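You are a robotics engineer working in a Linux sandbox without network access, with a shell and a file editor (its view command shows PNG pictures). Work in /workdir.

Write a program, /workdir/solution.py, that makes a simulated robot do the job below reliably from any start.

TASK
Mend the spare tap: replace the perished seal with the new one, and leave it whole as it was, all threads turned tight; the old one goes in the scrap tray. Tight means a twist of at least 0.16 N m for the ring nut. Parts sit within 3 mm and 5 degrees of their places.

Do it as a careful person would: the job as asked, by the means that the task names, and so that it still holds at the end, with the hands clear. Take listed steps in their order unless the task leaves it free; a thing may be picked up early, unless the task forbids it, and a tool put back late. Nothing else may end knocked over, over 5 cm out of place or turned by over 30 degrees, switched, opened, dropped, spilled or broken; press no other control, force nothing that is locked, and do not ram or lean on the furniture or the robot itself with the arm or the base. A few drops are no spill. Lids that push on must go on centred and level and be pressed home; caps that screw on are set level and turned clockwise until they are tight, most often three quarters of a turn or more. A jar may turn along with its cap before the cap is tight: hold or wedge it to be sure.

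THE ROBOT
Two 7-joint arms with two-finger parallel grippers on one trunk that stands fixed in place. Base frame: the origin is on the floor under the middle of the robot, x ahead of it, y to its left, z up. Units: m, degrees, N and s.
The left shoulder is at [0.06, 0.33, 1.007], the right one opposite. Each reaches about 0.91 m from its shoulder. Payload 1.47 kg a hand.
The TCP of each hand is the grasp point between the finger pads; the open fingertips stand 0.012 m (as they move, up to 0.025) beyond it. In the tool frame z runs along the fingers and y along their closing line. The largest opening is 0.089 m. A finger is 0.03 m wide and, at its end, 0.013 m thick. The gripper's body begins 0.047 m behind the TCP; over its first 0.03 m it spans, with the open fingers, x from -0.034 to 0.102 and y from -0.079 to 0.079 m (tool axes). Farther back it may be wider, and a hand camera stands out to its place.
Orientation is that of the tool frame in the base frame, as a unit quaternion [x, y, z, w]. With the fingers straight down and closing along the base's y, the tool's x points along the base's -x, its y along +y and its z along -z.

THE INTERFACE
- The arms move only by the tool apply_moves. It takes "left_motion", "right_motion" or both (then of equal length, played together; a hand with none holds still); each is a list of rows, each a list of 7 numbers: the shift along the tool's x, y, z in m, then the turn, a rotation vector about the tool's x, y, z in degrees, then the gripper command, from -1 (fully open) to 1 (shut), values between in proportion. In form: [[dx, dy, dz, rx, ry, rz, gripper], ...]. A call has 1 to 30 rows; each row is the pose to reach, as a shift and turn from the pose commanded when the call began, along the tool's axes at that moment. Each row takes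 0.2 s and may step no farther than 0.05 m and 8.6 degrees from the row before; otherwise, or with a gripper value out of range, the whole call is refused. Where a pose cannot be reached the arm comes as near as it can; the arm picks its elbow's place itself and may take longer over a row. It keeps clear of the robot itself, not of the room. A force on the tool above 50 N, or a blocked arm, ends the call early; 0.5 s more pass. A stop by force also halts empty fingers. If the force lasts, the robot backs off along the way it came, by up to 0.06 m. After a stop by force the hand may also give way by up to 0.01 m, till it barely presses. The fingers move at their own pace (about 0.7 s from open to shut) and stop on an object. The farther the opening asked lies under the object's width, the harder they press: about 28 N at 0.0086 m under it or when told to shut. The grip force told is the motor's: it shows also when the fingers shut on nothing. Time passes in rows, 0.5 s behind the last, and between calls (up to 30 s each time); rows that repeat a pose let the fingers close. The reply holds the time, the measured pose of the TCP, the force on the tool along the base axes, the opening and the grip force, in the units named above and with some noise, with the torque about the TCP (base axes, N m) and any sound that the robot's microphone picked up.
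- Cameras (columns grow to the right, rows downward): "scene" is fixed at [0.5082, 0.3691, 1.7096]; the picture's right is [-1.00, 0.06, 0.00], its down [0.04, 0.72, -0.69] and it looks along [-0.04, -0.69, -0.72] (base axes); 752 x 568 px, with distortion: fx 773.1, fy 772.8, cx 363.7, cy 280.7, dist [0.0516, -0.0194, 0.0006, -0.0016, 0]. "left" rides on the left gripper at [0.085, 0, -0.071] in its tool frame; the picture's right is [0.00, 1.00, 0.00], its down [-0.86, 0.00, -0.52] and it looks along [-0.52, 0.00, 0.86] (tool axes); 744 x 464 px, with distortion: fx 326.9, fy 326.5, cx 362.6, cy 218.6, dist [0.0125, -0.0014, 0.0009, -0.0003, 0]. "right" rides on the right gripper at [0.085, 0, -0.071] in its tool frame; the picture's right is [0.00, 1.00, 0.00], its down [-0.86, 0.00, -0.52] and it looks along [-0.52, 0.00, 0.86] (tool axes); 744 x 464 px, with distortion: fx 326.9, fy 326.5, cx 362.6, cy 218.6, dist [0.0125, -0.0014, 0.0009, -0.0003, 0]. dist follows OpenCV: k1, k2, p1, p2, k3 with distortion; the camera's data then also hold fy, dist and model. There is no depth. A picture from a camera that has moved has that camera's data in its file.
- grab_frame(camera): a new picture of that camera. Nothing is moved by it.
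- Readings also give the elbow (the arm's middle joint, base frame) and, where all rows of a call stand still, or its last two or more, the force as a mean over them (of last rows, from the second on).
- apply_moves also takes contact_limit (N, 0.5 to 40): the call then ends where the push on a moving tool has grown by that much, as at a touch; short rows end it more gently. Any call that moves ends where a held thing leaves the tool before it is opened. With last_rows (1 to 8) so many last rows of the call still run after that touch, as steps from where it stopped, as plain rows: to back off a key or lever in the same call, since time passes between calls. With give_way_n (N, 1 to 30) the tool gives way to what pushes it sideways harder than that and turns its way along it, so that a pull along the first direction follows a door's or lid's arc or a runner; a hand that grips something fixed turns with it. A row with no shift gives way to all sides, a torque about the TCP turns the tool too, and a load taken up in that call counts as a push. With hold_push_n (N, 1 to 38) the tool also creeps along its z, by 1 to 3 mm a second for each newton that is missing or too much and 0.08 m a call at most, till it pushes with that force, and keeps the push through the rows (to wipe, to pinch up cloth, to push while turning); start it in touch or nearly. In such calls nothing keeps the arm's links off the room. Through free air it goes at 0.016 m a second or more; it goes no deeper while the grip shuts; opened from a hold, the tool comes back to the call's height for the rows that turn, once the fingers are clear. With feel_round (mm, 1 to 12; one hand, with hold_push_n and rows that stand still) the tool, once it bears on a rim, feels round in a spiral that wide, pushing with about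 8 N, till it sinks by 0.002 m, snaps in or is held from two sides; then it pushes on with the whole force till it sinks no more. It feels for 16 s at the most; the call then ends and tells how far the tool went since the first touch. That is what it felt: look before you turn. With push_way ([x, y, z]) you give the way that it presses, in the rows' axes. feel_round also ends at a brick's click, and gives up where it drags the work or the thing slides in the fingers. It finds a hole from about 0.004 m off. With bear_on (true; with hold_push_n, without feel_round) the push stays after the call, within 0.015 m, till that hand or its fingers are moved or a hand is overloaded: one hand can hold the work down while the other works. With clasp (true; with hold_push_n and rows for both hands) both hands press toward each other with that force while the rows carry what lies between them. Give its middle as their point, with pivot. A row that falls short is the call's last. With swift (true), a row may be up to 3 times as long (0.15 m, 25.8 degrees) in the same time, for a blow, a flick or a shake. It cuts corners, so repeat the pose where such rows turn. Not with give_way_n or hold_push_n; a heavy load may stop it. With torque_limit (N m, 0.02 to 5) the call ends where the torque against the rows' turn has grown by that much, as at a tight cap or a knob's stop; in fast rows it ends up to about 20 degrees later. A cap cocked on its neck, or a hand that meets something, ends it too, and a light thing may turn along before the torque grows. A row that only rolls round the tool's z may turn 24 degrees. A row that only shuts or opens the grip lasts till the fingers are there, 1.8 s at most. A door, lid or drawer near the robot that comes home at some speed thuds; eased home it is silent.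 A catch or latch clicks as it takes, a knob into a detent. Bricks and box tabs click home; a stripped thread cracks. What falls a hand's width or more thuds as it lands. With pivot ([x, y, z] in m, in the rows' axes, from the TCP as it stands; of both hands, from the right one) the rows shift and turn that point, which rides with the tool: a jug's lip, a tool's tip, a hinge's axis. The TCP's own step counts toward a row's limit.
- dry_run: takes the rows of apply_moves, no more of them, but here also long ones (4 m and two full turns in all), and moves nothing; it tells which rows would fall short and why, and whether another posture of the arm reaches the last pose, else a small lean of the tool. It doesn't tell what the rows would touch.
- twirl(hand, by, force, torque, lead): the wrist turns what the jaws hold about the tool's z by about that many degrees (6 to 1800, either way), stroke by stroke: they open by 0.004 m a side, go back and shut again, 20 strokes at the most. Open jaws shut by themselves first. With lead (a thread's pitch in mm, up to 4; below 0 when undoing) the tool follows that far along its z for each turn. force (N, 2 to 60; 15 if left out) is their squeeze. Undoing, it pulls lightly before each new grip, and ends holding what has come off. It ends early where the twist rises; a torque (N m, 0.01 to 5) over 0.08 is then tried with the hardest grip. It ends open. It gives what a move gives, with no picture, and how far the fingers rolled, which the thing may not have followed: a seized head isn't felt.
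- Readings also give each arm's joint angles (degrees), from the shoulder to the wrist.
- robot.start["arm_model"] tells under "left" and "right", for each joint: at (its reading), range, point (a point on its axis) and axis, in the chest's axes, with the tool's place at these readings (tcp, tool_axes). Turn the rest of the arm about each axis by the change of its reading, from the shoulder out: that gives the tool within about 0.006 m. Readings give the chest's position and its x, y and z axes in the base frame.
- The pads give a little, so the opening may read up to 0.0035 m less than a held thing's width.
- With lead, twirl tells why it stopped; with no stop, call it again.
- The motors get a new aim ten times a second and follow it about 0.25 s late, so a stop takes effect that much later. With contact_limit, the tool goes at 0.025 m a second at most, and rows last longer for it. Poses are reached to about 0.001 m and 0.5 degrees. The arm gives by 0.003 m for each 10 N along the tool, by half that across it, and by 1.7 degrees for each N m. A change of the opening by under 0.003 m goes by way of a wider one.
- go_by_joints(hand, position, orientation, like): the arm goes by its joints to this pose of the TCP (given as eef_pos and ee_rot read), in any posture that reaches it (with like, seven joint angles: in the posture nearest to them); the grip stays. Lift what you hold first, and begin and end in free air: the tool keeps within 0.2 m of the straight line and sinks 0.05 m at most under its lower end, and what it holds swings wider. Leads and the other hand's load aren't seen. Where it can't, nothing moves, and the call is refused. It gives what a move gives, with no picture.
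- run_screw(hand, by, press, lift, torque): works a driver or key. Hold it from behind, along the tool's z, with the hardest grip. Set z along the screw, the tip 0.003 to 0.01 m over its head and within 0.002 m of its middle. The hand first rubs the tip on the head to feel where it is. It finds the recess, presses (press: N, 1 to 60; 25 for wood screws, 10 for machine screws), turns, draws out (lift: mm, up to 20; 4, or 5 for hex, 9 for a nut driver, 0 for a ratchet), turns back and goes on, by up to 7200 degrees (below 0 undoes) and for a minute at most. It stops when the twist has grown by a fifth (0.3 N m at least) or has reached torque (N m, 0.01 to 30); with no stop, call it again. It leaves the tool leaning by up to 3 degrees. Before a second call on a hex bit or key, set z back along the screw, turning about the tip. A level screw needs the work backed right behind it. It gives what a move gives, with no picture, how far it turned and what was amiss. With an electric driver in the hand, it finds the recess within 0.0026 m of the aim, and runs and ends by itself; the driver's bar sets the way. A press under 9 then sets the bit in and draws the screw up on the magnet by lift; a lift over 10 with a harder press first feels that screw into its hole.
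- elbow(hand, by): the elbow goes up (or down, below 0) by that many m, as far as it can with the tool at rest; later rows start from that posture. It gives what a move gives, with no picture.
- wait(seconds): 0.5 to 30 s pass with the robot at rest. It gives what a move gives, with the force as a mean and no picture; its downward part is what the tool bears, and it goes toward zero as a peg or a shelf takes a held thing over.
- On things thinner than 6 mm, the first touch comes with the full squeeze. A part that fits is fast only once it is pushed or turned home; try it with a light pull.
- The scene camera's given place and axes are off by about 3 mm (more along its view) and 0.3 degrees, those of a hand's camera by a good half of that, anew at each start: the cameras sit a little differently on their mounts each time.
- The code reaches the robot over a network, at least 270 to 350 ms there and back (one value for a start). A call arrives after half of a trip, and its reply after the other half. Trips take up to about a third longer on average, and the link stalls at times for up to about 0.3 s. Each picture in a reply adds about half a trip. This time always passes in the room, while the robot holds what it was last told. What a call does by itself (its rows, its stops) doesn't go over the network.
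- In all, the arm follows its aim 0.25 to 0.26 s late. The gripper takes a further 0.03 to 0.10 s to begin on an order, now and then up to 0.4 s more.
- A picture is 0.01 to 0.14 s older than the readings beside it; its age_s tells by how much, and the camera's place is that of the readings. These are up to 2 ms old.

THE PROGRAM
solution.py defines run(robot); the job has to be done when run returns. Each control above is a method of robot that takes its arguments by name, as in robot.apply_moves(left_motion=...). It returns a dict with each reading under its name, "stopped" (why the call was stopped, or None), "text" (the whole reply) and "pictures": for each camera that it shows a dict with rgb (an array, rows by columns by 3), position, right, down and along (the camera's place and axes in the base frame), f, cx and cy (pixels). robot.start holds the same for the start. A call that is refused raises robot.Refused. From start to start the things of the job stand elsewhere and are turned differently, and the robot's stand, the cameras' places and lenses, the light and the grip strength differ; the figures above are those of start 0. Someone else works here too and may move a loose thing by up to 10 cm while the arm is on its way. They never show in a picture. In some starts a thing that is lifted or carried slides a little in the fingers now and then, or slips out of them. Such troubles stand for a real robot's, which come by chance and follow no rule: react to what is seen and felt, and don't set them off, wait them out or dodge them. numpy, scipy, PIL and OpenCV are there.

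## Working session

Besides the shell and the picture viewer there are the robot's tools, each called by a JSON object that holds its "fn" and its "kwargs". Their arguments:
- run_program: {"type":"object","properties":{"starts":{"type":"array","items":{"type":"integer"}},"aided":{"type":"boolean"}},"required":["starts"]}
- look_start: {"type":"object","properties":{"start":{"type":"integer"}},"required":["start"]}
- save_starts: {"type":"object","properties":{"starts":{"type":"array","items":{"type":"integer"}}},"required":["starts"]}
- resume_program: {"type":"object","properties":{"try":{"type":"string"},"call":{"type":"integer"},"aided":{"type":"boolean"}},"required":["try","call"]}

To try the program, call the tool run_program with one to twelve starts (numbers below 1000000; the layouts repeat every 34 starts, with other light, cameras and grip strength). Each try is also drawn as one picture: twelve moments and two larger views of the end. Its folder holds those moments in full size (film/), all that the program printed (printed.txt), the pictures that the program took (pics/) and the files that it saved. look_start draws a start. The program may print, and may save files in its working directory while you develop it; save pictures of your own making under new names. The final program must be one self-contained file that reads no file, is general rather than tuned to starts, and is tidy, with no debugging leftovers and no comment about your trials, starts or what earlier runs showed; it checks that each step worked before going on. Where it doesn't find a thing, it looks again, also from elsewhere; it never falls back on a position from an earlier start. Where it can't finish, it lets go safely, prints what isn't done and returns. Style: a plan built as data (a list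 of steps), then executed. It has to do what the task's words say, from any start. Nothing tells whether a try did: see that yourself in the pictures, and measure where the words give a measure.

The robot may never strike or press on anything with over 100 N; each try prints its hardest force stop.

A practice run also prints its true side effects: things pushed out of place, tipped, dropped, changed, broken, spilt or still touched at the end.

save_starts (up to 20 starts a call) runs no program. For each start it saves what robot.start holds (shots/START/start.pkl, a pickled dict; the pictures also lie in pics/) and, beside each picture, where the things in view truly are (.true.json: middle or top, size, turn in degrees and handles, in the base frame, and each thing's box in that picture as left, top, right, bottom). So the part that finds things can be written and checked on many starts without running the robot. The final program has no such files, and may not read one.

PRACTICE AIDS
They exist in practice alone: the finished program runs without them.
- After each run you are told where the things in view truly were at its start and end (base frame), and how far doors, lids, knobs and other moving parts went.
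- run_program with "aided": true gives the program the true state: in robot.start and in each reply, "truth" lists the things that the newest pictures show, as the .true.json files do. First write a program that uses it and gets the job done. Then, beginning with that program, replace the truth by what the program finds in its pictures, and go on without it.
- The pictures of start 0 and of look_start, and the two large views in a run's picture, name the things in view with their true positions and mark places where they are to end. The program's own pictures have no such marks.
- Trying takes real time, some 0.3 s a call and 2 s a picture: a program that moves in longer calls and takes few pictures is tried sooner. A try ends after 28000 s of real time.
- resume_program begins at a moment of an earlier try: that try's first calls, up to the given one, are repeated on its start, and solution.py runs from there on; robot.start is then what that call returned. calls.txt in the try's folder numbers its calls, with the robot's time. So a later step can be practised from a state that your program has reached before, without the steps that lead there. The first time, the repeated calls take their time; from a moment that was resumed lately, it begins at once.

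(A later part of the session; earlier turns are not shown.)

```bash
cd /workdir; cat src/g_handler.py src/h_job.py
```

```text
# ---------------------------------------------------------------- handling the parts

class Handler(Scout):
    """Takes parts up and puts them down, by sight and by touch."""

    def __init__(self, robot):
        super().__init__(robot)
        self.first_hold = None      # the part's pose in the tool frame when it was gripped
        self.makeshift = False      # whether the grip is only good for standing the part up again

    def hand_for(self, where):
        """The hand's pose that has the held part at that pose."""
        return where @ np.linalg.inv(self.hold)

    @staticmethod
    def landing(part, hold, width):
        """The most upright pose on a level floor in which the hand can leave a part, and the tilt that remains."""
        goal = hold[:3, :3] @ part.rests[0][2, :3]
        ups = np.r_[[goal], unit(grid(-UP, 2.0, 0.2).reshape(-1, 3))]
        room = (hand_points(width) @ ups.T).min(0) - (apply(hold, part.shape.spots) @ ups.T).min(0)
        tilts = np.degrees(np.arccos(np.clip(ups @ goal, -1, 1)))
        index = np.argmin(tilts + 1e3 * (ups[:, 2] > -0.45) + 1e5 * np.maximum(-0.002 - room, 0))
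        return lying(part.shape, -ups[index] @ hold[:3, :3])[0], tilts[index]

    def choose_grip(self, part):
        """The hand's pose for taking a part up; the fingers open for it with the next move."""
        def options(cost, width, hands):
            if apply(hands[0], hand_points(width))[:, 2].min() > self.bench.axis[2]:
                for play, extra in (0.018, 0), (0.009, 0.006):
                    yield Option(cost + 0.2 * self.strain(hands[0]) + extra, hands, width, play)

        def proper():
            places = [part.pose] + ([] if part.round else [self.bench.seat(part)])
            for cost, grip in grips(part):
                yield from options(cost, part.width, [place @ grip for place in places])

        def makeshift():
            for width, grip in pinches(part):
                if (part.pose @ grip)[2, 2] < -0.5 and self.arm.reaches(part.pose @ grip):
                    yield from options(3e-4 * self.landing(part, np.linalg.inv(grip), width)[1], width, [part.pose @ grip])

        chosen, self.makeshift = self.best([] if part.tipped else proper(), part), False
        if chosen.room < -0.002 and not self.bench.seated(part):
            other = self.best(makeshift(), part)
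            if other.room > chosen.room + 0.002:
                chosen, self.makeshift = other, True
        if not chosen.hands:
            raise Setback(f"the {part.name} is out of reach")
        self.width = chosen.width
        self.arm.ask_opening(chosen.width + chosen.play)
        return chosen.hands[0]

    def choose_spot(self, part, rest):
        """The hand's pose that leaves the held part on bare worktop, well apart from everything else."""
        bench, spout = self.bench, self.bench.parts["spout"]
        columns = np.r_[bench.columns(part), spout.columns(bench.seat(spout))]

        def margin(points):
            return bench.worktop.read(bench.worktop.margin, points)

        def space(points):
            beside = np.linalg.norm(points[:, None, :2] - columns[:, :2], axis=-1) - columns[:, 2]
            return np.minimum(beside.min(1), margin(points))

        spots = grid(bench.axis, 0.36, 0.015).reshape(-1, 3)
        spots = spots[space(spots) > 0.05]
        far = np.linalg.norm((spots - self.arm.shoulder)[:, :2], axis=1) - 0.58
        costs = (0.05 * np.linalg.norm(spots - bench.axis, axis=1) + 0.1 * np.maximum(far, 0)
                 + 0.1 * np.maximum(0.15 - margin(spots), 0))
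        likely = np.argsort(costs + 0.15 * np.maximum(0.09 - space(spots), 0))[:400]
        options, next_grip = [], next(grips(part))[1]
        for index, yaw in product(likely, range(0, 360, 30)):
            stand = upright(spots[index], yaw) @ rest
            hand = self.hand_for(stand)
            if self.arm.reaches(hand) and (part.round or tilt_of(rest) > 40 or self.arm.reaches(stand @ next_grip)):
                room = space(apply(stand, np.array(part.bulk)[:, [0, 1, 3]])).min()
                if room > 0.045 and self.arm.stretch(raised(hand, 0.15)) < 0.635:
                    cost = costs[index] + 0.15 * max(0.09 - room, 0) + 0.5 * self.strain(hand)
                    options.append(Option(cost, [hand], self.width, 0.018))
        chosen = self.best(options, part)
        if not chosen.hands:
            raise Setback(f"there is no room for the {part.name}")
        return chosen.hands[0]

    def choose_drop(self, part):
        """The hand's pose that leaves the held ring in the tray, dipped if the hand would meet the rim."""
        middle, options = self.bench.tray.pose[:3, 3] + UP * TRAY_FLOOR, []
        for yaw, dip in product(range(0, 360, 15), (0, 10, 20)):
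            across = self.hand_for(upright(0, yaw))[:3, 1]
            stand = pose(middle + UP * part.width / 2 * np.sin(np.radians(dip)), turn(-across * dip) @ turn(UP * yaw))
            options.append(Option(dip * 1e-4 + self.strain(self.hand_for(stand)), [self.hand_for(stand)], self.width))
        chosen = self.best(options, part)
        if not chosen.hands:
            raise Setback("the scrap tray is out of reach")
        return chosen.hands[0]

    # ------------------------------------------------------------ gripping and letting go

    @property
    def gripping(self):
        return max(self.width - 0.007, 0.001) < self.arm.opening < self.width + 0.004

    def close_on(self, part, hand):
        """Shuts the fingers, which centre the part between them."""
        self.arm.set_opening(0)
        if not self.gripping:
            raise Setback(f"the fingers missed the {part.name}")
        self.held, self.hold = part, np.linalg.inv(self.arm.measured) @ part.pose
        self.hold[1, 3] = (np.linalg.inv(hand) @ part.pose)[1, 3]
        self.first_hold = self.hold

    def grip(self, part):
        hand = self.arrive(part, lambda: self.choose_grip(part))
        if self.arm.aim[2, 3] > hand[2, 3] + 0.06:
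            self.arm.move(raised(hand, 0.045), rest=0)
        if self.arm.feel(hand, 4) and self.arm.aim[2, 3] > hand[2, 3] + 0.003:
            raise Setback(f"something is in the way of the {part.name}")
        self.close_on(part, hand)

    def check_hold(self):
        self.held.pose = self.arm.measured @ self.hold
        if not self.gripping:
            raise Setback(f"the {self.held.name} slipped out of the fingers")

    def measure_hold(self):
        """Sees how the part lies in the fingers; gives the picture."""
        self.check_hold()
        view = self.look()
        if self.bench.in_fingers(view, self.held):
            self.hold = np.linalg.inv(view.hand) @ self.held.pose
        pads = UP * (fingertip(self.width) - 0.005)
        slide = self.hold @ np.linalg.inv(self.first_hold)
        self.makeshift |= np.linalg.norm(apply(slide, pads) - pads) > 0.007 or np.linalg.norm(six_of(slide)[3:]) > 20
        note_hold(self, view)
        return view

    def release(self):
        part, self.held = self.held, None
        part.pose = self.arm.measured @ self.hold
        self.arm.set_opening(self.width + 0.014)
        if self.makeshift:
            self.arm.move(self.arm.aim @ pose(UP * -0.035), pace=0.015)
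        self.arm.move(self.over(self.arm.aim), pace=0.02)

    def set_down(self, hand):
        """Lowers the held part from over that pose of the hand until it touches, and lets go."""
        self.arm.move(raised(hand, 0.018), pace=0.02, rest=0)
        self.arm.feel(raised(hand, -0.008), 2.5)
        self.check_hold()
        if self.arm.aim[2, 3] > hand[2, 3] + 0.0055:
            raise Setback(f"the {self.held.name} touches down too early")
        self.release()

    def put_aside(self, part):
        rest, tilt = self.landing(part, self.hold, self.width)
        hand = self.choose_spot(part, rest)
        self.travel(self.over(hand))
        self.set_down(hand)
        if tilt > 10:
            self.hunt(part)
        else:
            self.locate(part)

    # ------------------------------------------------------------ along the post

    def held_fast(self, pull):
        """Whether the gripped part resists a pull."""
        return self.arm.feel(raised(self.arm.aim, 0.008), pull)

    def centre_by_touch(self):
        """Brings the held part's bore midway between the places where it touches the post."""
        for way in heading(swing_and_yaw(self.arm.aim)[1] + np.array([0, 90])):
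            start, touches = self.arm.aim, []
            for side in 1, -1:
                self.arm.move(pose(way * side * 0.009) @ start, pace=0.002, contact_limit=1.5)
                touches.append((self.arm.measured - start)[:3, 3] @ way)
            note("   touches", np.multiply(touches, 1000))
            self.arm.move(pose(way * np.mean(touches)) @ start)

    def lift(self, part):
        if not self.bench.on_post(part):
            self.arm.move(self.over(self.arm.aim), pace=0.015)
            return
        if self.wary and not part.snaps and self.bench.seated(part):
            self.arm.move(raised(self.arm.aim, 0.003))
            self.centre_by_touch()
        if self.arm.feel(self.over(self.arm.aim), 30 if part.snaps else 6):
            raise Setback(f"the {part.name} catches on the post")

    def line_up(self, part, height):
        """Brings the held part over the post, by a picture that shows both; gives the hand's pose at that height."""
        def hand_at(yaw):
            return self.hand_for(upright(self.bench.axis + UP * height, yaw))

        yaws = range(0, 360, 15) if part.round else [part.yaw]
        chosen = self.best([Option(self.strain(hand_at(yaw)), [hand_at(yaw)], self.width) for yaw in yaws], part)
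        if not chosen.hands:
            self.makeshift = True
            raise Setback(f"the {part.name} cannot be put on in this grip")
        yaw, top = bearing((chosen.hands[0] @ self.hold)[:3, 0]), self.over(chosen.hands[0])
        beside = [self.over(pose(heading(swing_and_yaw(top)[1] + side) * 0.055) @ top) for side in (90, -90)]
        self.travel(min(beside, key=self.arm.stretch))
        self.bench.sight_post(self.measure_hold(), part)
        if self.makeshift:
            raise Setback(f"the {part.name} has shifted in the fingers")
        self.arm.move(self.over(hand_at(yaw)), pace=0.02)
        return hand_at(yaw)

    def thread_on(self, part, height):
        """Lowers the held part over the post, to that height or until it sits."""
        hand = self.line_up(part, height)
        note_aim(self, hand)
        if self.wary and not part.snaps and not self.arm.feel(raised(hand, POST_TOP + 0.004 - height), 2.5):
            self.centre_by_touch()
            hand = raised(self.arm.aim, (hand - self.arm.aim)[2, 3])
        self.arm.feel(raised(hand, -0.004), 2.5)
        note_aim(self, hand)
        self.check_hold()
        if self.bench.height(part) > height + 0.0032:
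            raise Setback(f"the {part.name} catches on the post")

    def press_home(self, part):
        self.arm.feel(raised(self.arm.aim, -0.007), 12)
        self.arm.move(raised(self.arm.aim, (self.arm.measured - self.arm.aim)[2, 3]))
        if not self.held_fast(2):
            raise Setback(f"the {part.name} does not snap on")

    # ------------------------------------------------------------ the thread

    def rewind(self, nut, end, height):
        """Lets go of the nut, rolls the wrist to one end of its range and grips again with the fingertips so high."""
        self.held = None
        self.arm.set_opening(nut.width + 0.012)
        self.arm.roll(end * self.arm.ROLL_LIMIT - self.arm.wrist_roll)
        nut.pose = upright(self.bench.axis + UP * self.bench.height(nut))
        hand = tool(self.bench.axis + UP * (height + fingertip(nut.width)), swing_and_yaw(self.arm.aim)[1])
        self.arm.move(hand)
        self.close_on(nut, hand)

    def unscrew(self, nut):
        for stroke in range(12):
            if not self.held_fast(6):
                return
            self.rewind(nut, 1, self.bench.height(nut) + nut.bite)
            if stroke == 0:
                self.arm.roll(-20, pace=2)
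            degrees = -self.arm.ROLL_LIMIT - self.arm.wrist_roll
            self.arm.roll(degrees, degrees / 360 * THREAD_PITCH)
            nut.pose = raised(nut.pose, -degrees / 360 * THREAD_PITCH)
        raise Setback("the ring nut does not come free")

    def snug(self):
        """Turns on by small steps; tells whether the twist rises well beyond what tight means."""
        twists = []
        while len(twists) < 20 and self.arm.wrist_roll < self.arm.ROLL_LIMIT + 2:
            self.arm.roll(2)
            twists.append(self.arm.reading("torque")[2])
            if len(twists) > 1 and not 0.06 < np.mean(twists[-2:]) < 1.5 * TIGHT:
                return np.mean(twists[-2:]) > TIGHT
        return len(twists) > 10 and np.mean(twists[-6:]) > 1.2 * TIGHT

    def screw_on(self, nut):
        """One stroke, slow near the thread's end; tells whether the nut has come tight."""
        self.rewind(nut, -1, nut.seat + 0.0045)
        for _ in range(8):
            start = self.arm.wrist_roll
            if start > self.arm.ROLL_LIMIT - 25:
                break
            pace = 23 if self.bench.height(nut) > nut.seat + 0.0035 else 6.2
            degrees = min(self.arm.ROLL_LIMIT - start, 27.5 * pace)
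            stopped = self.arm.roll(degrees, pace=pace, hold_push_n=3, torque_limit=0.1)
            nut.pose = raised(nut.pose, (start - self.arm.wrist_roll) / 360 * THREAD_PITCH)
            if stopped and self.snug():
                return True
        return False


# ---------------------------------------------------------------- the job

class Job(Handler):
    """The steps of the repair. Each checks its own result, and can be begun again after a setback."""

    # ahead of the tap, to its left and over it (m); the hand's twist and lean (degrees)
    VIEWPOINTS = [(-0.05, -0.19, 0.28, 0, 28), (-0.05, 0, 0.28, 0, 28), (-0.03, 0.14, 0.28, 0, 28),
                  (-0.03, 0, 0.24, -90, 0), (-0.03, 0, 0.24, 90, 0), (-0.03, 0, 0.24, 160, 0)]

    def __init__(self, robot):
        super().__init__(robot)
        self.first_views = [View(picture) for picture in robot.start["pictures"].values()]

    def find_tap(self):
        """Roughly where the tap's stand is; if the first pictures do not show it, both hands look round."""
        for twist in 90, 0, -90, None:
            stand = find_stand(self.first_views)
            if stand is not None or twist is None:
                break
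            for arm in self.arms:
                arm.move(tool(arm.aim[:3, 3], arm.azimuth(arm.aim[:3, 3]) + twist, 20), rest=3)
                self.first_views.append(arm.look())
        if stand is None:
            raise Setback("the tap is nowhere to be seen")
        return stand

    def survey(self):
        """Takes the nearer arm for the work, and with its camera takes stock of the bench."""
        stand, bench = self.find_tap(), self.bench
        arm, idle = sorted(self.arms, key=lambda arm: np.linalg.norm(arm.shoulder - stand))
        rests = [idle.shoulder + heading(idle.azimuth(idle.aim[:3, 3]) - idle.hand_sign * by) * 0.28 for by in range(0, 120, 5)]
        rest = next((each for each in rests if np.linalg.norm((each - stand)[:2]) > 0.47), rests[-1])
        idle.move(tool(np.r_[rest[:2], idle.aim[2, 3]], idle.azimuth(rest) + idle.twist(idle.aim)), pace=0.04, rest=0)
        self.arm, views, azimuth = arm, [], arm.azimuth(stand)
        arm.unfold(tool(arm.shoulder * [1, 1, 0] + heading(azimuth) * 0.40 + UP * (stand[2] + 0.33), azimuth, 12))
        for ahead, left, height, twist, lean in self.VIEWPOINTS:
            position = stand + heading(azimuth) * ahead + heading(azimuth + 90) * left + UP * height
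            target = arm.drawn_in(tool(position, arm.azimuth(position) + twist + 20 * self.wary * (twist < 100), lean))
            arm.tuck(target)
            arm.move(target, pace=0.04, rest=3)
            views.append(arm.look())
        arm.mount, level = calibrate(views, stand)
        bench.take_stock(views, np.r_[stand[:2], level])
        bench.worktop.complete(bench.columns(), arm.shoulder)
        for thing in bench.tray, bench.parts["new seal"]:
            if thing.pose is None:
                self.hunt(thing)
                bench.worktop.complete(bench.columns(), arm.shoulder)

    def pick(self, part):
        """Gets a part into the fingers and clear of everything, from wherever it is."""
        if self.held is not part:
            self.grip(part)
            if part.name == "ring nut" and self.bench.on_post(part):
                self.unscrew(part)
            self.lift(part)
        self.measure_hold()

    def fetch(self, part):
        """Picks a part up in a proper grip, standing it up first if need be."""
        for _ in range(5):
            self.pick(part)
            if not self.makeshift:
                return
            self.put_aside(part)
        raise Setback(f"the {part.name} will not stand upright")

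    def take_off(self, part):
        self.pick(part)
        self.put_aside(part)

    def scrap(self, part):
        tray = self.bench.tray
        if self.held is None and self.bench.in_tray(part):
            self.face(tray.middle, part, leans=(10, 25))
            self.locate(tray)
        else:
            self.fetch(part)
            self.set_down(self.arrive(tray, lambda: self.choose_drop(part)))
            part.pose = upright(np.r_[part.middle[:2], self.bench.axis[2] + TRAY_FLOOR])
        self.locate(part)
        if not self.bench.in_tray(part):
            raise Setback(f"the {part.name} is not in the tray")

    def put_on(self, part):
        """The new seal is let go below the thread and slides the last bit, as the palm would meet the spindle."""
        sits = part.seat + THREAD_LENGTH * (part.name == "ring nut")
        self.fetch(part)
        self.thread_on(part, POST_TOP - 0.026 if part.name == "new seal" else sits)
        if part.snaps:
            self.press_home(part)
        self.release()
        part.pose = raised(self.bench.seat(part), sits - part.seat)
        self.inspect(part)
        if not self.bench.seated(part):
            raise Setback(f"the {part.name} is not down on its seat")

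    def tighten(self, nut):
        if self.wary and self.held is None:
            self.locate(nut)
        if self.held or not self.bench.seated(nut):
            self.put_on(nut)
        self.grip(nut)
        tight = any(self.screw_on(nut) for _ in range(12))
        self.release()
        nut.pose = self.bench.seat(nut)
        self.inspect(nut)
        if self.bench.height(nut) > nut.seat + 0.0045:
            self.take_off(nut)
            raise Setback("the ring nut does not run down its thread")
        if not tight:
            raise Setback("the ring nut does not come tight")

    def straighten(self, part):
        """Swings the spout or the handle back to where it pointed, should it have turned."""
        for _ in range(3):
            if not (self.face(part.middle, part) and self.bench.sight_heading([self.look()], part)):
                raise Setback(f"the {part.name} is hard to make out")
            off = wrap(bearing(part.pose[:3, 0]) - part.yaw)
            note("   heading off", off)
            if abs(off) < 2.5:
                return
            self.grip(part)
            offs = np.linspace(off, 0, int(abs(off) / 4) + 2)[1:]
            self.arm.move(*(self.hand_for(self.bench.seat(part) @ upright(0, each)) for each in offs), contact_limit=12)
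            self.release()
        raise Setback(f"the {part.name} does not stay straight")

    def stand_back(self):
        azimuth = self.arm.azimuth(self.bench.axis)
        self.travel(tool(self.arm.shoulder * [1, 1, 0] + heading(azimuth) * 0.33 + UP * (self.bench.axis[2] + 0.32), azimuth))

    def recover(self):
        """Gets the hand clear, with its part if that is still in the fingers and comes along."""
        if self.bench.worktop is None:
            return
        if self.held and not self.gripping:
            self.held.pose, self.held = self.arm.measured @ self.hold, None
        if self.held is None:
            self.arm.set_opening(self.width + 0.014)
            self.arm.move(self.arm.drawn_in(self.over(self.arm.aim)), pace=0.02)
        elif self.arm.feel(self.arm.drawn_in(self.over(self.arm.aim)), 10):
            self.release()

    def give_up(self):
        """Puts down what the hand holds and takes the hand away."""
        if self.held:
            self.put_aside(self.held)
        if self.bench.worktop is not None:
            self.stand_back()


PLAN = [
    ("look the bench over", Job.survey),
    ("take the handle off", Job.take_off, "handle"),
    ("take the shroud off", Job.take_off, "shroud"),
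    ("undo the ring nut", Job.take_off, "ring nut"),
    ("take the slip ring off", Job.take_off, "slip ring"),
    ("take the spout off", Job.take_off, "spout"),
    ("put the old seal in the scrap tray", Job.scrap, "old seal"),
    ("fit the new seal", Job.put_on, "new seal"),
    ("put the spout back", Job.put_on, "spout"),
    ("put the slip ring back", Job.put_on, "slip ring"),
    ("put the ring nut back", Job.put_on, "ring nut"),
    ("turn the ring nut tight", Job.tighten, "ring nut"),
    ("see that the spout points as before", Job.straighten, "spout"),
    ("put the shroud back", Job.put_on, "shroud"),
    ("put the handle back", Job.put_on, "handle"),
    ("see that the handle points as before", Job.straighten, "handle"),
    ("see that the old seal is still in the tray", Job.scrap, "old seal"),
    ("take the hand away", Job.stand_back),
]
GOES = 7


def carry_out(robot, job, words, step, *names):
    """Whether a step got done, at the first go or a later one."""
    for go in range(GOES):
        note("STEP", words, go)
        try:
            job.wary = go > 0
            if job.wary or step is Job.give_up:
                job.recover()
            step(job, *(job.bench.parts[name] for name in names))
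            return True
        except (Setback, robot.Refused) as trouble:
            print(f"Setback ({words}): {trouble}")
    return False


def run(robot):
    job = Job(robot)
    for index, step in enumerate(PLAN):
        if not carry_out(robot, job, *step):
            carry_out(robot, job, "let go safely", Job.give_up)
            print("Not done:", "; ".join(words for words, *_ in PLAN[index:]))
            return
    print("The tap is mended.")
```

```bash
cd /workdir; cat dev/hooks.py dev/off.py dev/mock.py
```

```text
# ---- dev hooks
import pickle, time, builtins
np.set_printoptions(precision=4, suppress=True, linewidth=220)
TRUE = {'handle': 'tap handle', 'shroud': 'tap shroud', 'ring nut': 'ring nut', 'slip ring': 'slip ring', 'spout': 'swivel spout', 'old seal': 'perished seal', 'new seal': 'new seal', 'scrap tray': 'scrap tray'}
OFF = {'handle': [.034, 0, .0165], 'spout': [.0635, 0, .033], 'scrap tray': [0, 0, .011]}
THINGS, SHOTS, CALLS, JOB, AXIS = {}, [], [0], [None], []
def note(*a):
    with open('log.txt', 'a') as f: builtins.print(*a, file=f)
def print(*a):
    note('!!', *a); builtins.print(f'#{CALLS[0]}', ' '.join(map(str, a))[:130])
def true_err(thing, P):
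    t = THINGS.get(TRUE.get(thing.name))
    if not t: return None, None
    return (apply(P, np.array(OFF.get(thing.name, [0, 0, thing.bulk[0][3] / 2]))) - t['centre']) * 1000, t.get('tilt')
def note_sighting(thing, s):
    if s is None: return note('   sight', thing.name, None)
    e, tilt = true_err(thing, s.pose)
    note('   sight', thing.name, s.pose[:3, 3], f't{tilt_of(s.pose):.0f} y{bearing(s.pose[:3, 0]):.1f}', np.round([s.edges, s.colour, s.visible, s.merit], 2), *([] if e is None else ['err', e.round(1), f'T{tilt}']))
def note_post(b, shift, s):
    e = (b.axis + shift)[:2] - AXIS if AXIS else np.zeros(2)
    note('   post', (shift[:2] * 1000).round(1), np.round([s.edges, s.colour, s.visible], 2), 'err', (e * 1000).round(1))
def note_hold(job, view):
    slide = six_of(job.hold @ np.linalg.inv(job.first_hold)); d = (job.hold - job.first_hold)[:3, 3] * 1000
    note('   hold', job.held.name, d.round(1), slide[3:].round(1), job.makeshift)
def note_aim(job, hand):
    note('   aim', ((job.arm.measured - hand)[:3, 3] * 1000).round(1))
class Proxy:
    def __init__(s, robot): s._r = robot; s.start = robot.start; s.Refused = robot.Refused
    def __getattr__(s, name):
        def call(**kw):
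            r = getattr(s._r, name)(**kw); CALLS[0] += 1; j = JOB[0]
            if name == 'grab_frame':
                THINGS.clear(); THINGS.update({t['name']: t for t in r.get('truth', [])})
                if not AXIS and 'perished seal' in THINGS: AXIS[:] = THINGS['perished seal']['centre'][:2]
                SHOTS.append(dict(call=CALLS[0], camera=kw['camera'], truth=dict(THINGS), mount=j.arm.mount, nominal=j.arm.camera, op=j.arm.opening, held=j.held and j.held.name, hold=j.hold,
                                  poses={t.name: t.pose for t in j.bench.things()}, yaws={n: p.yaw for n, p in j.bench.parts.items()}))
                pickle.dump(SHOTS, open('shots.pkl', 'wb')); note(CALLS[0], 'pic', len(SHOTS) - 1)
            elif name != 'dry_run':
                h = kw.get('hand') or ('left' if 'left_motion' in kw else 'right'); rows = kw.get(h + '_motion', [])
                M = pose(r[h + '_eef_pos'], Rotation.from_quat(r[h + '_ee_rot']).as_matrix()); sw, yaw = swing_and_yaw(M)
                extra = [l[:70] for l in r['text'].split('\n') if not l.startswith(('left_', 'right_', 'chest', 'clock', 'left joints', 'right joints', 'stops so far'))]
                note(CALLS[0], f"[{r['clock']:.0f}]", len(rows), ''.join(k[0] for k in kw if not k.endswith('motion')), M[:3, 3], f'y{yaw:.0f} l{np.linalg.norm(sw):.0f}', 'F', np.round(r.get(h + '_mean force', r[h + '_force']), 1), 'T', r[h + '_torque'][2], 'op', r[h + '_opening'], 'q', np.round(r[h + '_joint angles']).astype(int)[[1, 2, 6]], *extra)
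            return r
        return call
_init = Job.__init__
def _dev_init(self, robot): _init(self, robot); JOB[0] = self
Job.__init__ = _dev_init
_run = run
def run(robot):
    try: _run(Proxy(robot))
    except SystemExit: print('exit')
    except Exception as e:
        import traceback; note(traceback.format_exc()); print('CRASH', repr(e)[:150])
"""offline helpers for runs made with the new hooks"""
exec(open('/workdir/dev/vz.py').read())
import time
VERBOSE=[True]
def note(*a): VERBOSE[0] and print(*a)
def note_sighting(t,s): s is not None and note('  sight',t.name,s.pose[:3,3],round(tilt_of(s.pose)),round(bearing(s.pose[:3,0]),1),np.round([s.edges,s.colour,s.visible,s.merit],2))
def note_post(b,shift,s): note('  post',shift*1e3,s.edges)
def note_hold(*a): pass
def note_aim(*a): pass
def view_at(S,i):
    v=view_of(S[i],S[6]['mount']); v.opening=S[i]['op']; return v
def bench_at(S,i,worktop=False):
    b=Bench(); s=S[i]
    for t in b.tap,b.tray,*b.parts.values(): t.pose=s['poses'].get(t.name)
    for n,y in s['yaws'].items(): b.parts[n].yaw=y
    if worktop:
        b0=bench_at(S,6); b.worktop=Worktop([view_at(S,k) for k in range(6)],b0.axis); b.worktop.complete(b0.columns(),np.array([.06,.33 if s['camera']=='left' else -.33,1.007]))
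    return b
def draw_map(b):
    w=b.worktop; T=w.points[250,250]
    im=np.repeat((w.bare*50+(w.margin>0)*40+(w.headroom>0)*40).astype(np.uint8)[...,None],3,2).copy()
    for x,y,r,t in b.columns(): cv2.circle(im,(int((y-T[1]+.5)/.002),int((x-T[0]+.5)/.002)),int(r/.002),(255,255,0),1)
    return im[::-1,::-1]
import sys,json,pickle,time,glob
exec(''.join(open(f).read() for f in sorted(glob.glob('src/*.py'))))
np.set_printoptions(precision=3,suppress=True,linewidth=200)
def note(*a): pass
class R:
    def __init__(s,st): s.start=st
def layout(s):
    th={}
    for c in ['scene','left','right']:
        for t in json.load(open(f'shots/{s}/pics/000_{c}.true.json'))['things']: th[t['name']]=t
    return th
class Fake(Arm):
    def send(s,rows,**o):
        j=s.job; a=s.aim
        for r in rows:
            h=a@nudge(np.array(r))
            if 'contact_limit' in o and j.held and h[2,3]<a[2,3]:
                P=h@j.hold; near=np.hypot(*(P[:2,3]-j.tap[:2,3]))<.02
                if P[2,3]<(.9+j.held.seat if near else .9+j.held.rest[2,3])-.0005: return True
            s.aim=h; s.rows+=1; s.q=s.follow(s.q,h); L=s.linkage(s.q); e=s.hand_sign*(s.shoulder-L[1][3])[1]
            if e>s.eo[0]: s.eo=(round(float(e),3),s.step)
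            if (s.q<s.model['range'][:,0]).any() or (s.q>s.model['range'][:,1]).any(): s.lim.add((str(s.step),int(np.argmax(np.maximum(s.model['range'][:,0]-s.q,s.q-s.model['range'][:,1])))+1))
            s.ez=min(s.ez,L[1][3][2])
            if j.tap is None: continue
            if not s.reaches(h): s.far+=1
            c=np.maximum(*j.gaps(apply(h,hand_points(j.held.width if j.held else .06)),j.held or s.target)).min()
            if c<s.worst[0]: s.worst=(c,s.step)
        return False
    def set_opening(s,o): s.op=o
    def reading(s,n): return s.q if n=='joint angles' else Arm.reading(s,n)
    def change_posture(s,t,like): s.q=np.array(like); s.aim=t; s.tucks+=1
    def look(s): return None
    opening=property(lambda s:s.target.width if s.op==0 else s.op)
def mock(s,draw=None):
    st=pickle.load(open(f'shots/{s}/start.pkl','rb')); th=layout(s); j=Job(R(st))
    T=np.r_[th['perished seal']['centre'][:2],.9]; rot=45 if T[1]>0 else 0
    j.arm=a=Fake(j.robot,'left' if rot else 'right'); a.job=j; a.rows=a.far=0; a.worst=(1,''); a.op=.089
    a.tucks=0; a.eo=(0,''); a.lim=set(); a.step='survey'; a.ez=9; azimuth=a.azimuth(T); arm=a; stand=T
    src=open('src/f_job.py').read(); import textwrap; views=[]
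    exec(textwrap.dedent(src[src.index('        arm.unfold('):src.index('        arm.mount, level')]),dict(globals(),arm=a,stand=T,azimuth=azimuth,views=[],self=j))
    j.tap=upright(T,90+rot); j.tray=upright(np.r_[th['scrap']['top'][:2],.9],th['scrap']['yaw'])
    j.parts['spout'].yaw=90+rot; j.parts['handle'].yaw=180+rot
    for p in j.parts.values(): p.pose=j.seat(p)
    j.parts['new seal'].pose=upright(np.r_[th['new seal']['centre'][:2],.9])
    w=j.worktop=Worktop.__new__(Worktop); w.points=grid(T,.5,.002); L=apply(np.linalg.inv(upright(T,rot)),w.points)
    w.bare=(L[...,0]>-.165)&(L[...,0]<.22)&(L[...,1]>-.43)&(L[...,1]<.35); w.complete(j.columns(),a.shoulder)
    log=[]
    def approach(p):
        h=j.choose_grip(p); j.travel(j.over(h)); log.append((p.name[:3],'g',round(np.linalg.norm(swing_and_yaw(h)[0])),round(j.clearance(h,p.width+.018,p)*1000))); return h
    j.approach=approach; j.measure_hold=j.check_hold; j.unscrew=lambda p:None; j.locate=lambda p:None; j.held_fast=lambda x:True
    t0=time.time(); snap=None
    for step,*n in PLAN[1:]:
        if step is Job.tighten: continue
        a.step=(step.__name__,n); a.target=j.parts[n[0]] if n else None
        try: step(j,*(j.parts[x] for x in n))
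        except Exception as e: print('  FAIL',a.step,repr(e)); break
        if step is Job.scrap: snap=j.columns()
    print(s,'rows',a.rows,'far',a.far,'tucks',a.tucks,a.eo,a.lim,round(a.ez,2),'worst',round(a.worst[0]*1000),'t %.1f'%(time.time()-t0),[l for l in log if (l[2] and l[0] not in ('old','spo')) or l[3]<6])
    im=np.repeat((w.bare*60+(w.headroom>0)*40).astype(np.uint8)[...,None],3,2).copy()
    for x,y,r,t in (snap if snap is not None else j.columns()): cv2.circle(im,(int((y-T[1]+.5)/.002),int((x-T[0]+.5)/.002)),int(r/.002),(255,255,0),1)
    n=th['new seal']['centre']; cv2.circle(im,(int((n[1]-T[1]+.5)/.002),int((n[0]-T[0]+.5)/.002)),12,(255,100,0),2)
    return im[::-1,::-1][100:380,100:480]
ss=[int(x) for x in sys.argv[1:]] or range(34)
ims=[mock(s) for s in ss]; ims+=[ims[0]*0]*(-len(ims)%5)
cv2.imwrite('/tmp/m.png',np.vstack([np.hstack(ims[i:i+5]) for i in range(0,len(ims),5)]))
```

View /tmp/a.png

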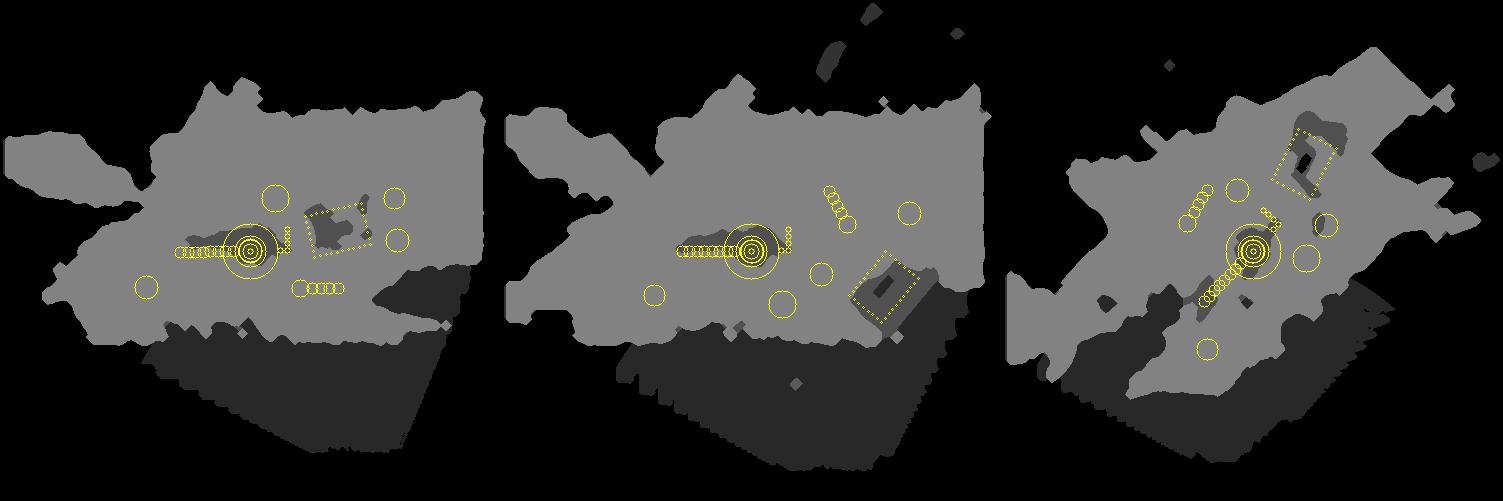

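View /workdir/start0/pics/000_scene.png

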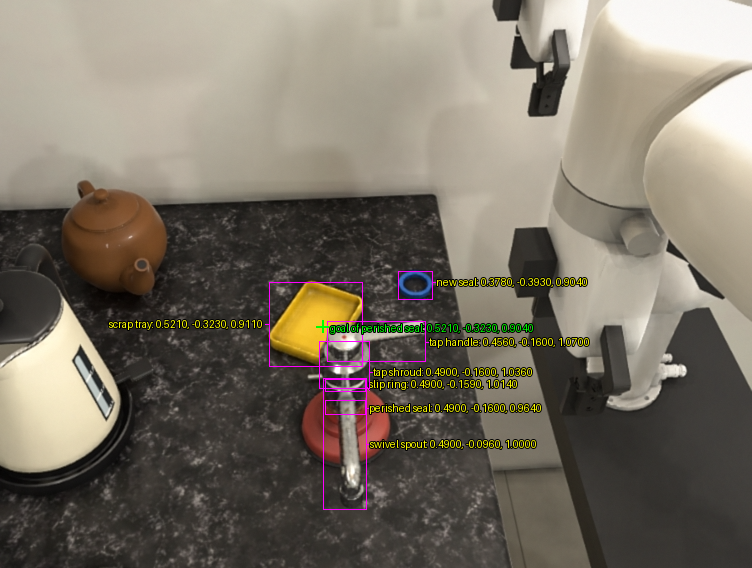

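```bash
cd /workdir; for r in 017_start58 017_start67 017_start100; do echo $r; grep -E "hold|touches|aim|STEP|!!" runs/$r/log.txt | cut -c1-110 | awk '!s[$0]++' | head -90; done
```

```text
017_start58
STEP look the bench over 0
STEP take the handle off 0
   hold handle [-1.1 -0.2 -0.8] [0.  0.  0.1] False
STEP take the shroud off 0
   hold shroud [-1.5 -0.1 -0.3] [-0.  0.  0.] False
STEP undo the ring nut 0
   hold ring nut [-1.1 -0.  -0. ] [ 0. -0.  0.] False
STEP take the slip ring off 0
   hold slip ring [-1.7 -0.2 -0.4] [-0.  0.  0.] False
STEP take the spout off 0
!! Setback (take the spout off): the spout catches on the post
STEP take the spout off 1
   hold spout [-1.8 -0.2  0.1] [ 0.   0.  -0.2] False
STEP put the old seal in the scrap tray 0
!! Setback (put the old seal in the scrap tray): the old seal catches on the post
STEP put the old seal in the scrap tray 1
   hold old seal [-0.8 -0.3 -0.8] [ 0. -0. -0.] False
STEP fit the new seal 0
   hold new seal [-1.8 -0.1 -0.1] [-0.  0.  0.] False
   hold new seal [-2.3 -0.2 -0.1] [-0.  0.  0.] False
   aim [-0.4 -0.  68.7]
   aim [ 0.2 -0.  24.2]
!! Setback (fit the new seal): the new seal catches on the post
STEP fit the new seal 1
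   hold new seal [-1.4 -0.3 -1.3] [-0.  0.  0.] False
   hold new seal [-1.8 -0.1 -0.6] [-0.  0. -0.] False
   aim [ 0.1  0.9 70.2]
   touches [ 2.0906 -4.6104]
   touches [ 4.3432 -2.6591]
   aim [ 0.2  0.3 10.1]
STEP fit the new seal 2
   hold new seal [-1.4 -0.2 -1.4] [-0.  0. -0.] False
   hold new seal [-1.5 -0.1 -1.1] [-0.  0. -0.] False
   aim [ 0.6 -0.8 68.9]
   touches [ 3.2314 -3.6683]
   touches [ 4.2676 -2.6313]
   aim [ 0.   0.3 -3. ]
STEP put the spout back 0
   hold spout [-0.5 -0.7  0.1] [ 0.   0.  -0.2] False
   hold spout [-2.6 -0.   5.1] [-0.5 -4.4 -0.4] False
   aim [ -0.3   0.8 108. ]
   aim [-0.5  0.2 62.2]
!! Setback (put the spout back): the spout catches on the post
STEP put the spout back 1
   hold spout [-2.6 -0.   5.1] [-0.5 -4.4 -0.6] False
   aim [  0.2   1.  106.6]
   touches [ 2.0846 -5.2144]
   touches [ 4.4405 -3.0464]
   aim [-0.1 -0.4 16. ]
STEP put the spout back 2
   hold spout [-2.4  0.   6. ] [-0.5 -4.4 -0.5] False
   hold spout [-2.4 -0.   6. ] [-0.5 -4.4 -0.5] False
   aim [  0.7   1.3 106.2]
   touches [ 2.3592 -4.8582]
   touches [ 4.5696 -3.3362]
   aim [-0.7 -0.2 -0.4]
STEP put the slip ring back 0
   hold slip ring [-0.5 -0.3  0.1] [0. 0. 0.] False
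   hold slip ring [-0.6 -0.2  0.4] [0. 0. 0.] False
   aim [-0.8  0.9 65.3]
   aim [-0.4  0.3  0.6]
STEP put the ring nut back 0
   hold ring nut [-1.  -0.2 -0.3] [-0. -0. -0.] False
   hold ring nut [-1.7 -0.2  0.3] [-0. -0. -0.] False
   aim [ 0.8  1.5 48. ]
   aim [-0.7 -0.5  2.5]
STEP turn the ring nut tight 0
STEP see that the spout points as before 0
STEP put the shroud back 0
   hold shroud [-2.  -0.2  1. ] [ 0. -0. -0.] False
   hold shroud [-2.  -0.2  1. ] [-0. -0. -0.] False
   aim [ 0.6 -0.3 56.3]
   aim [0.1 1.6 0.2]
STEP put the handle back 0
   hold handle [-0.3 -0.2 -1.1] [ 0.  -0.  -0.9] False
   hold handle [-0.3 -0.2 -1.1] [ 0. -0. -1.] False
   aim [ 0.   0.4 23.2]
   aim [ 0.7 -0.5 12.7]
!! Setback (put the handle back): the handle catches on the post
STEP put the handle back 1
   hold handle [-0.4 -0.3 -0.9] [ 0. -0. -1.] False
   aim [-0.5 -0.5 21.8]
   aim [ 0.4 -0.1  0.7]
STEP see that the handle points as before 0
STEP see that the old seal is still in the tray 0
STEP take the hand away 0
!! The tap is mended.
017_start67
STEP look the bench over 0
STEP take the handle off 0
   hold handle [-1.  -0.5 -0.6] [ 0.  0. -0.] False
STEP take the shroud off 0
   hold shroud [ 0.2 -0.3 -0.9] [ 0.  0. -0.] False
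STEP undo the ring nut 0
   hold ring nut [-1.3 -0.4 -0.5] [-0. -0.  0.] False
STEP take the slip ring off 0
   hold slip ring [ 1.4 -0.5 -1.2] [ 0.  0. -0.] False
STEP take the spout off 0
   hold spout [-2.  -0.4 -0.3] [ 0.  -0.  -0.4] False
!! Setback (take the spout off): the arm fell short
STEP take the spout off 1
   hold spout [-2.1 -0.4 -0.4] [ 0.   0.  -0.2] False
!! Setback (take the spout off): stopped in row 4 (right hand): the arm was blocked (forearm on something outs
STEP take the spout off 2
   hold spout [-2.1 -0.4 -0.4] [-0.   0.  -0.1] False
STEP take the spout off 3
   hold spout [-2.1 -0.3 -0.4] [-0.  0. -0.] False
!! Setback (take the spout off): stopped in row 2 (right hand): the arm was blocked (forearm on something outs
STEP take the spout off 4
   hold spout [-2.  -0.3 -0.4] [-0.  0. -0.] False
STEP take the spout off 5
   hold spout [-2.  -0.3 -0.4] [-0.  0.  0.] False
STEP take the spout off 6
   hold spout [-2.1 -0.3 -0.4] [0. 0. 0.] False
STEP let go safely 0
!! Setback (let go safely): stopped in row 2 (right hand): the arm was blocked (forearm on something outside);
STEP let go safely 1
!! Setback (let go safely): the arm fell short
STEP let go safely 2
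!! Setback (let go safely): stopped in row 4 (right hand): the arm was blocked (forearm on something outside);
STEP let go safely 3
STEP let go safely 4
!! Setback (let go safely): stopped in row 3 (right hand): the arm was blocked (forearm on something outside);
STEP let go safely 5
STEP let go safely 6
!! Not done: take the spout off; put the old seal in the scrap tray; fit the new seal; put the spout back; put
017_start100
STEP look the bench over 0
STEP take the handle off 0
   hold handle [-1.5  0.1  0.2] [ 0.  0. -0.] False
STEP take the shroud off 0
   hold shroud [0.5 0.1 0.2] [ 0.  0. -0.] False
STEP undo the ring nut 0
   hold ring nut [0.3 0.3 0.1] [-0.  0.  0.] False
STEP take the slip ring off 0
   hold slip ring [ 2.2  0.1 -1.1] [-0.  0. -0.] False
STEP take the spout off 0
!! Setback (take the spout off): the spout catches on the post
STEP take the spout off 1
   hold spout [-0.   0.1  0.6] [ 0.  -0.  -0.6] False
!! Setback (take the spout off): there is no room for the spout
STEP take the spout off 2
   hold spout [-0.   0.2  0.6] [ 0.  -0.  -0.5] False
STEP take the spout off 3
   hold spout [-0.   0.2  0.7] [ 0.  -0.  -0.5] False
STEP take the spout off 4
STEP take the spout off 5
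   hold spout [-0.   0.2  0.6] [ 0.   0.  -0.5] False
STEP take the spout off 6
STEP let go safely 0
!! Setback (let go safely): there is no room for the spout
STEP let go safely 1
STEP let go safely 2
STEP let go safely 3
STEP let go safely 4
STEP let go safely 5
STEP let go safely 6
!! Not done: take the spout off; put the old seal in the scrap tray; fit the new seal; put the spout back; put
```

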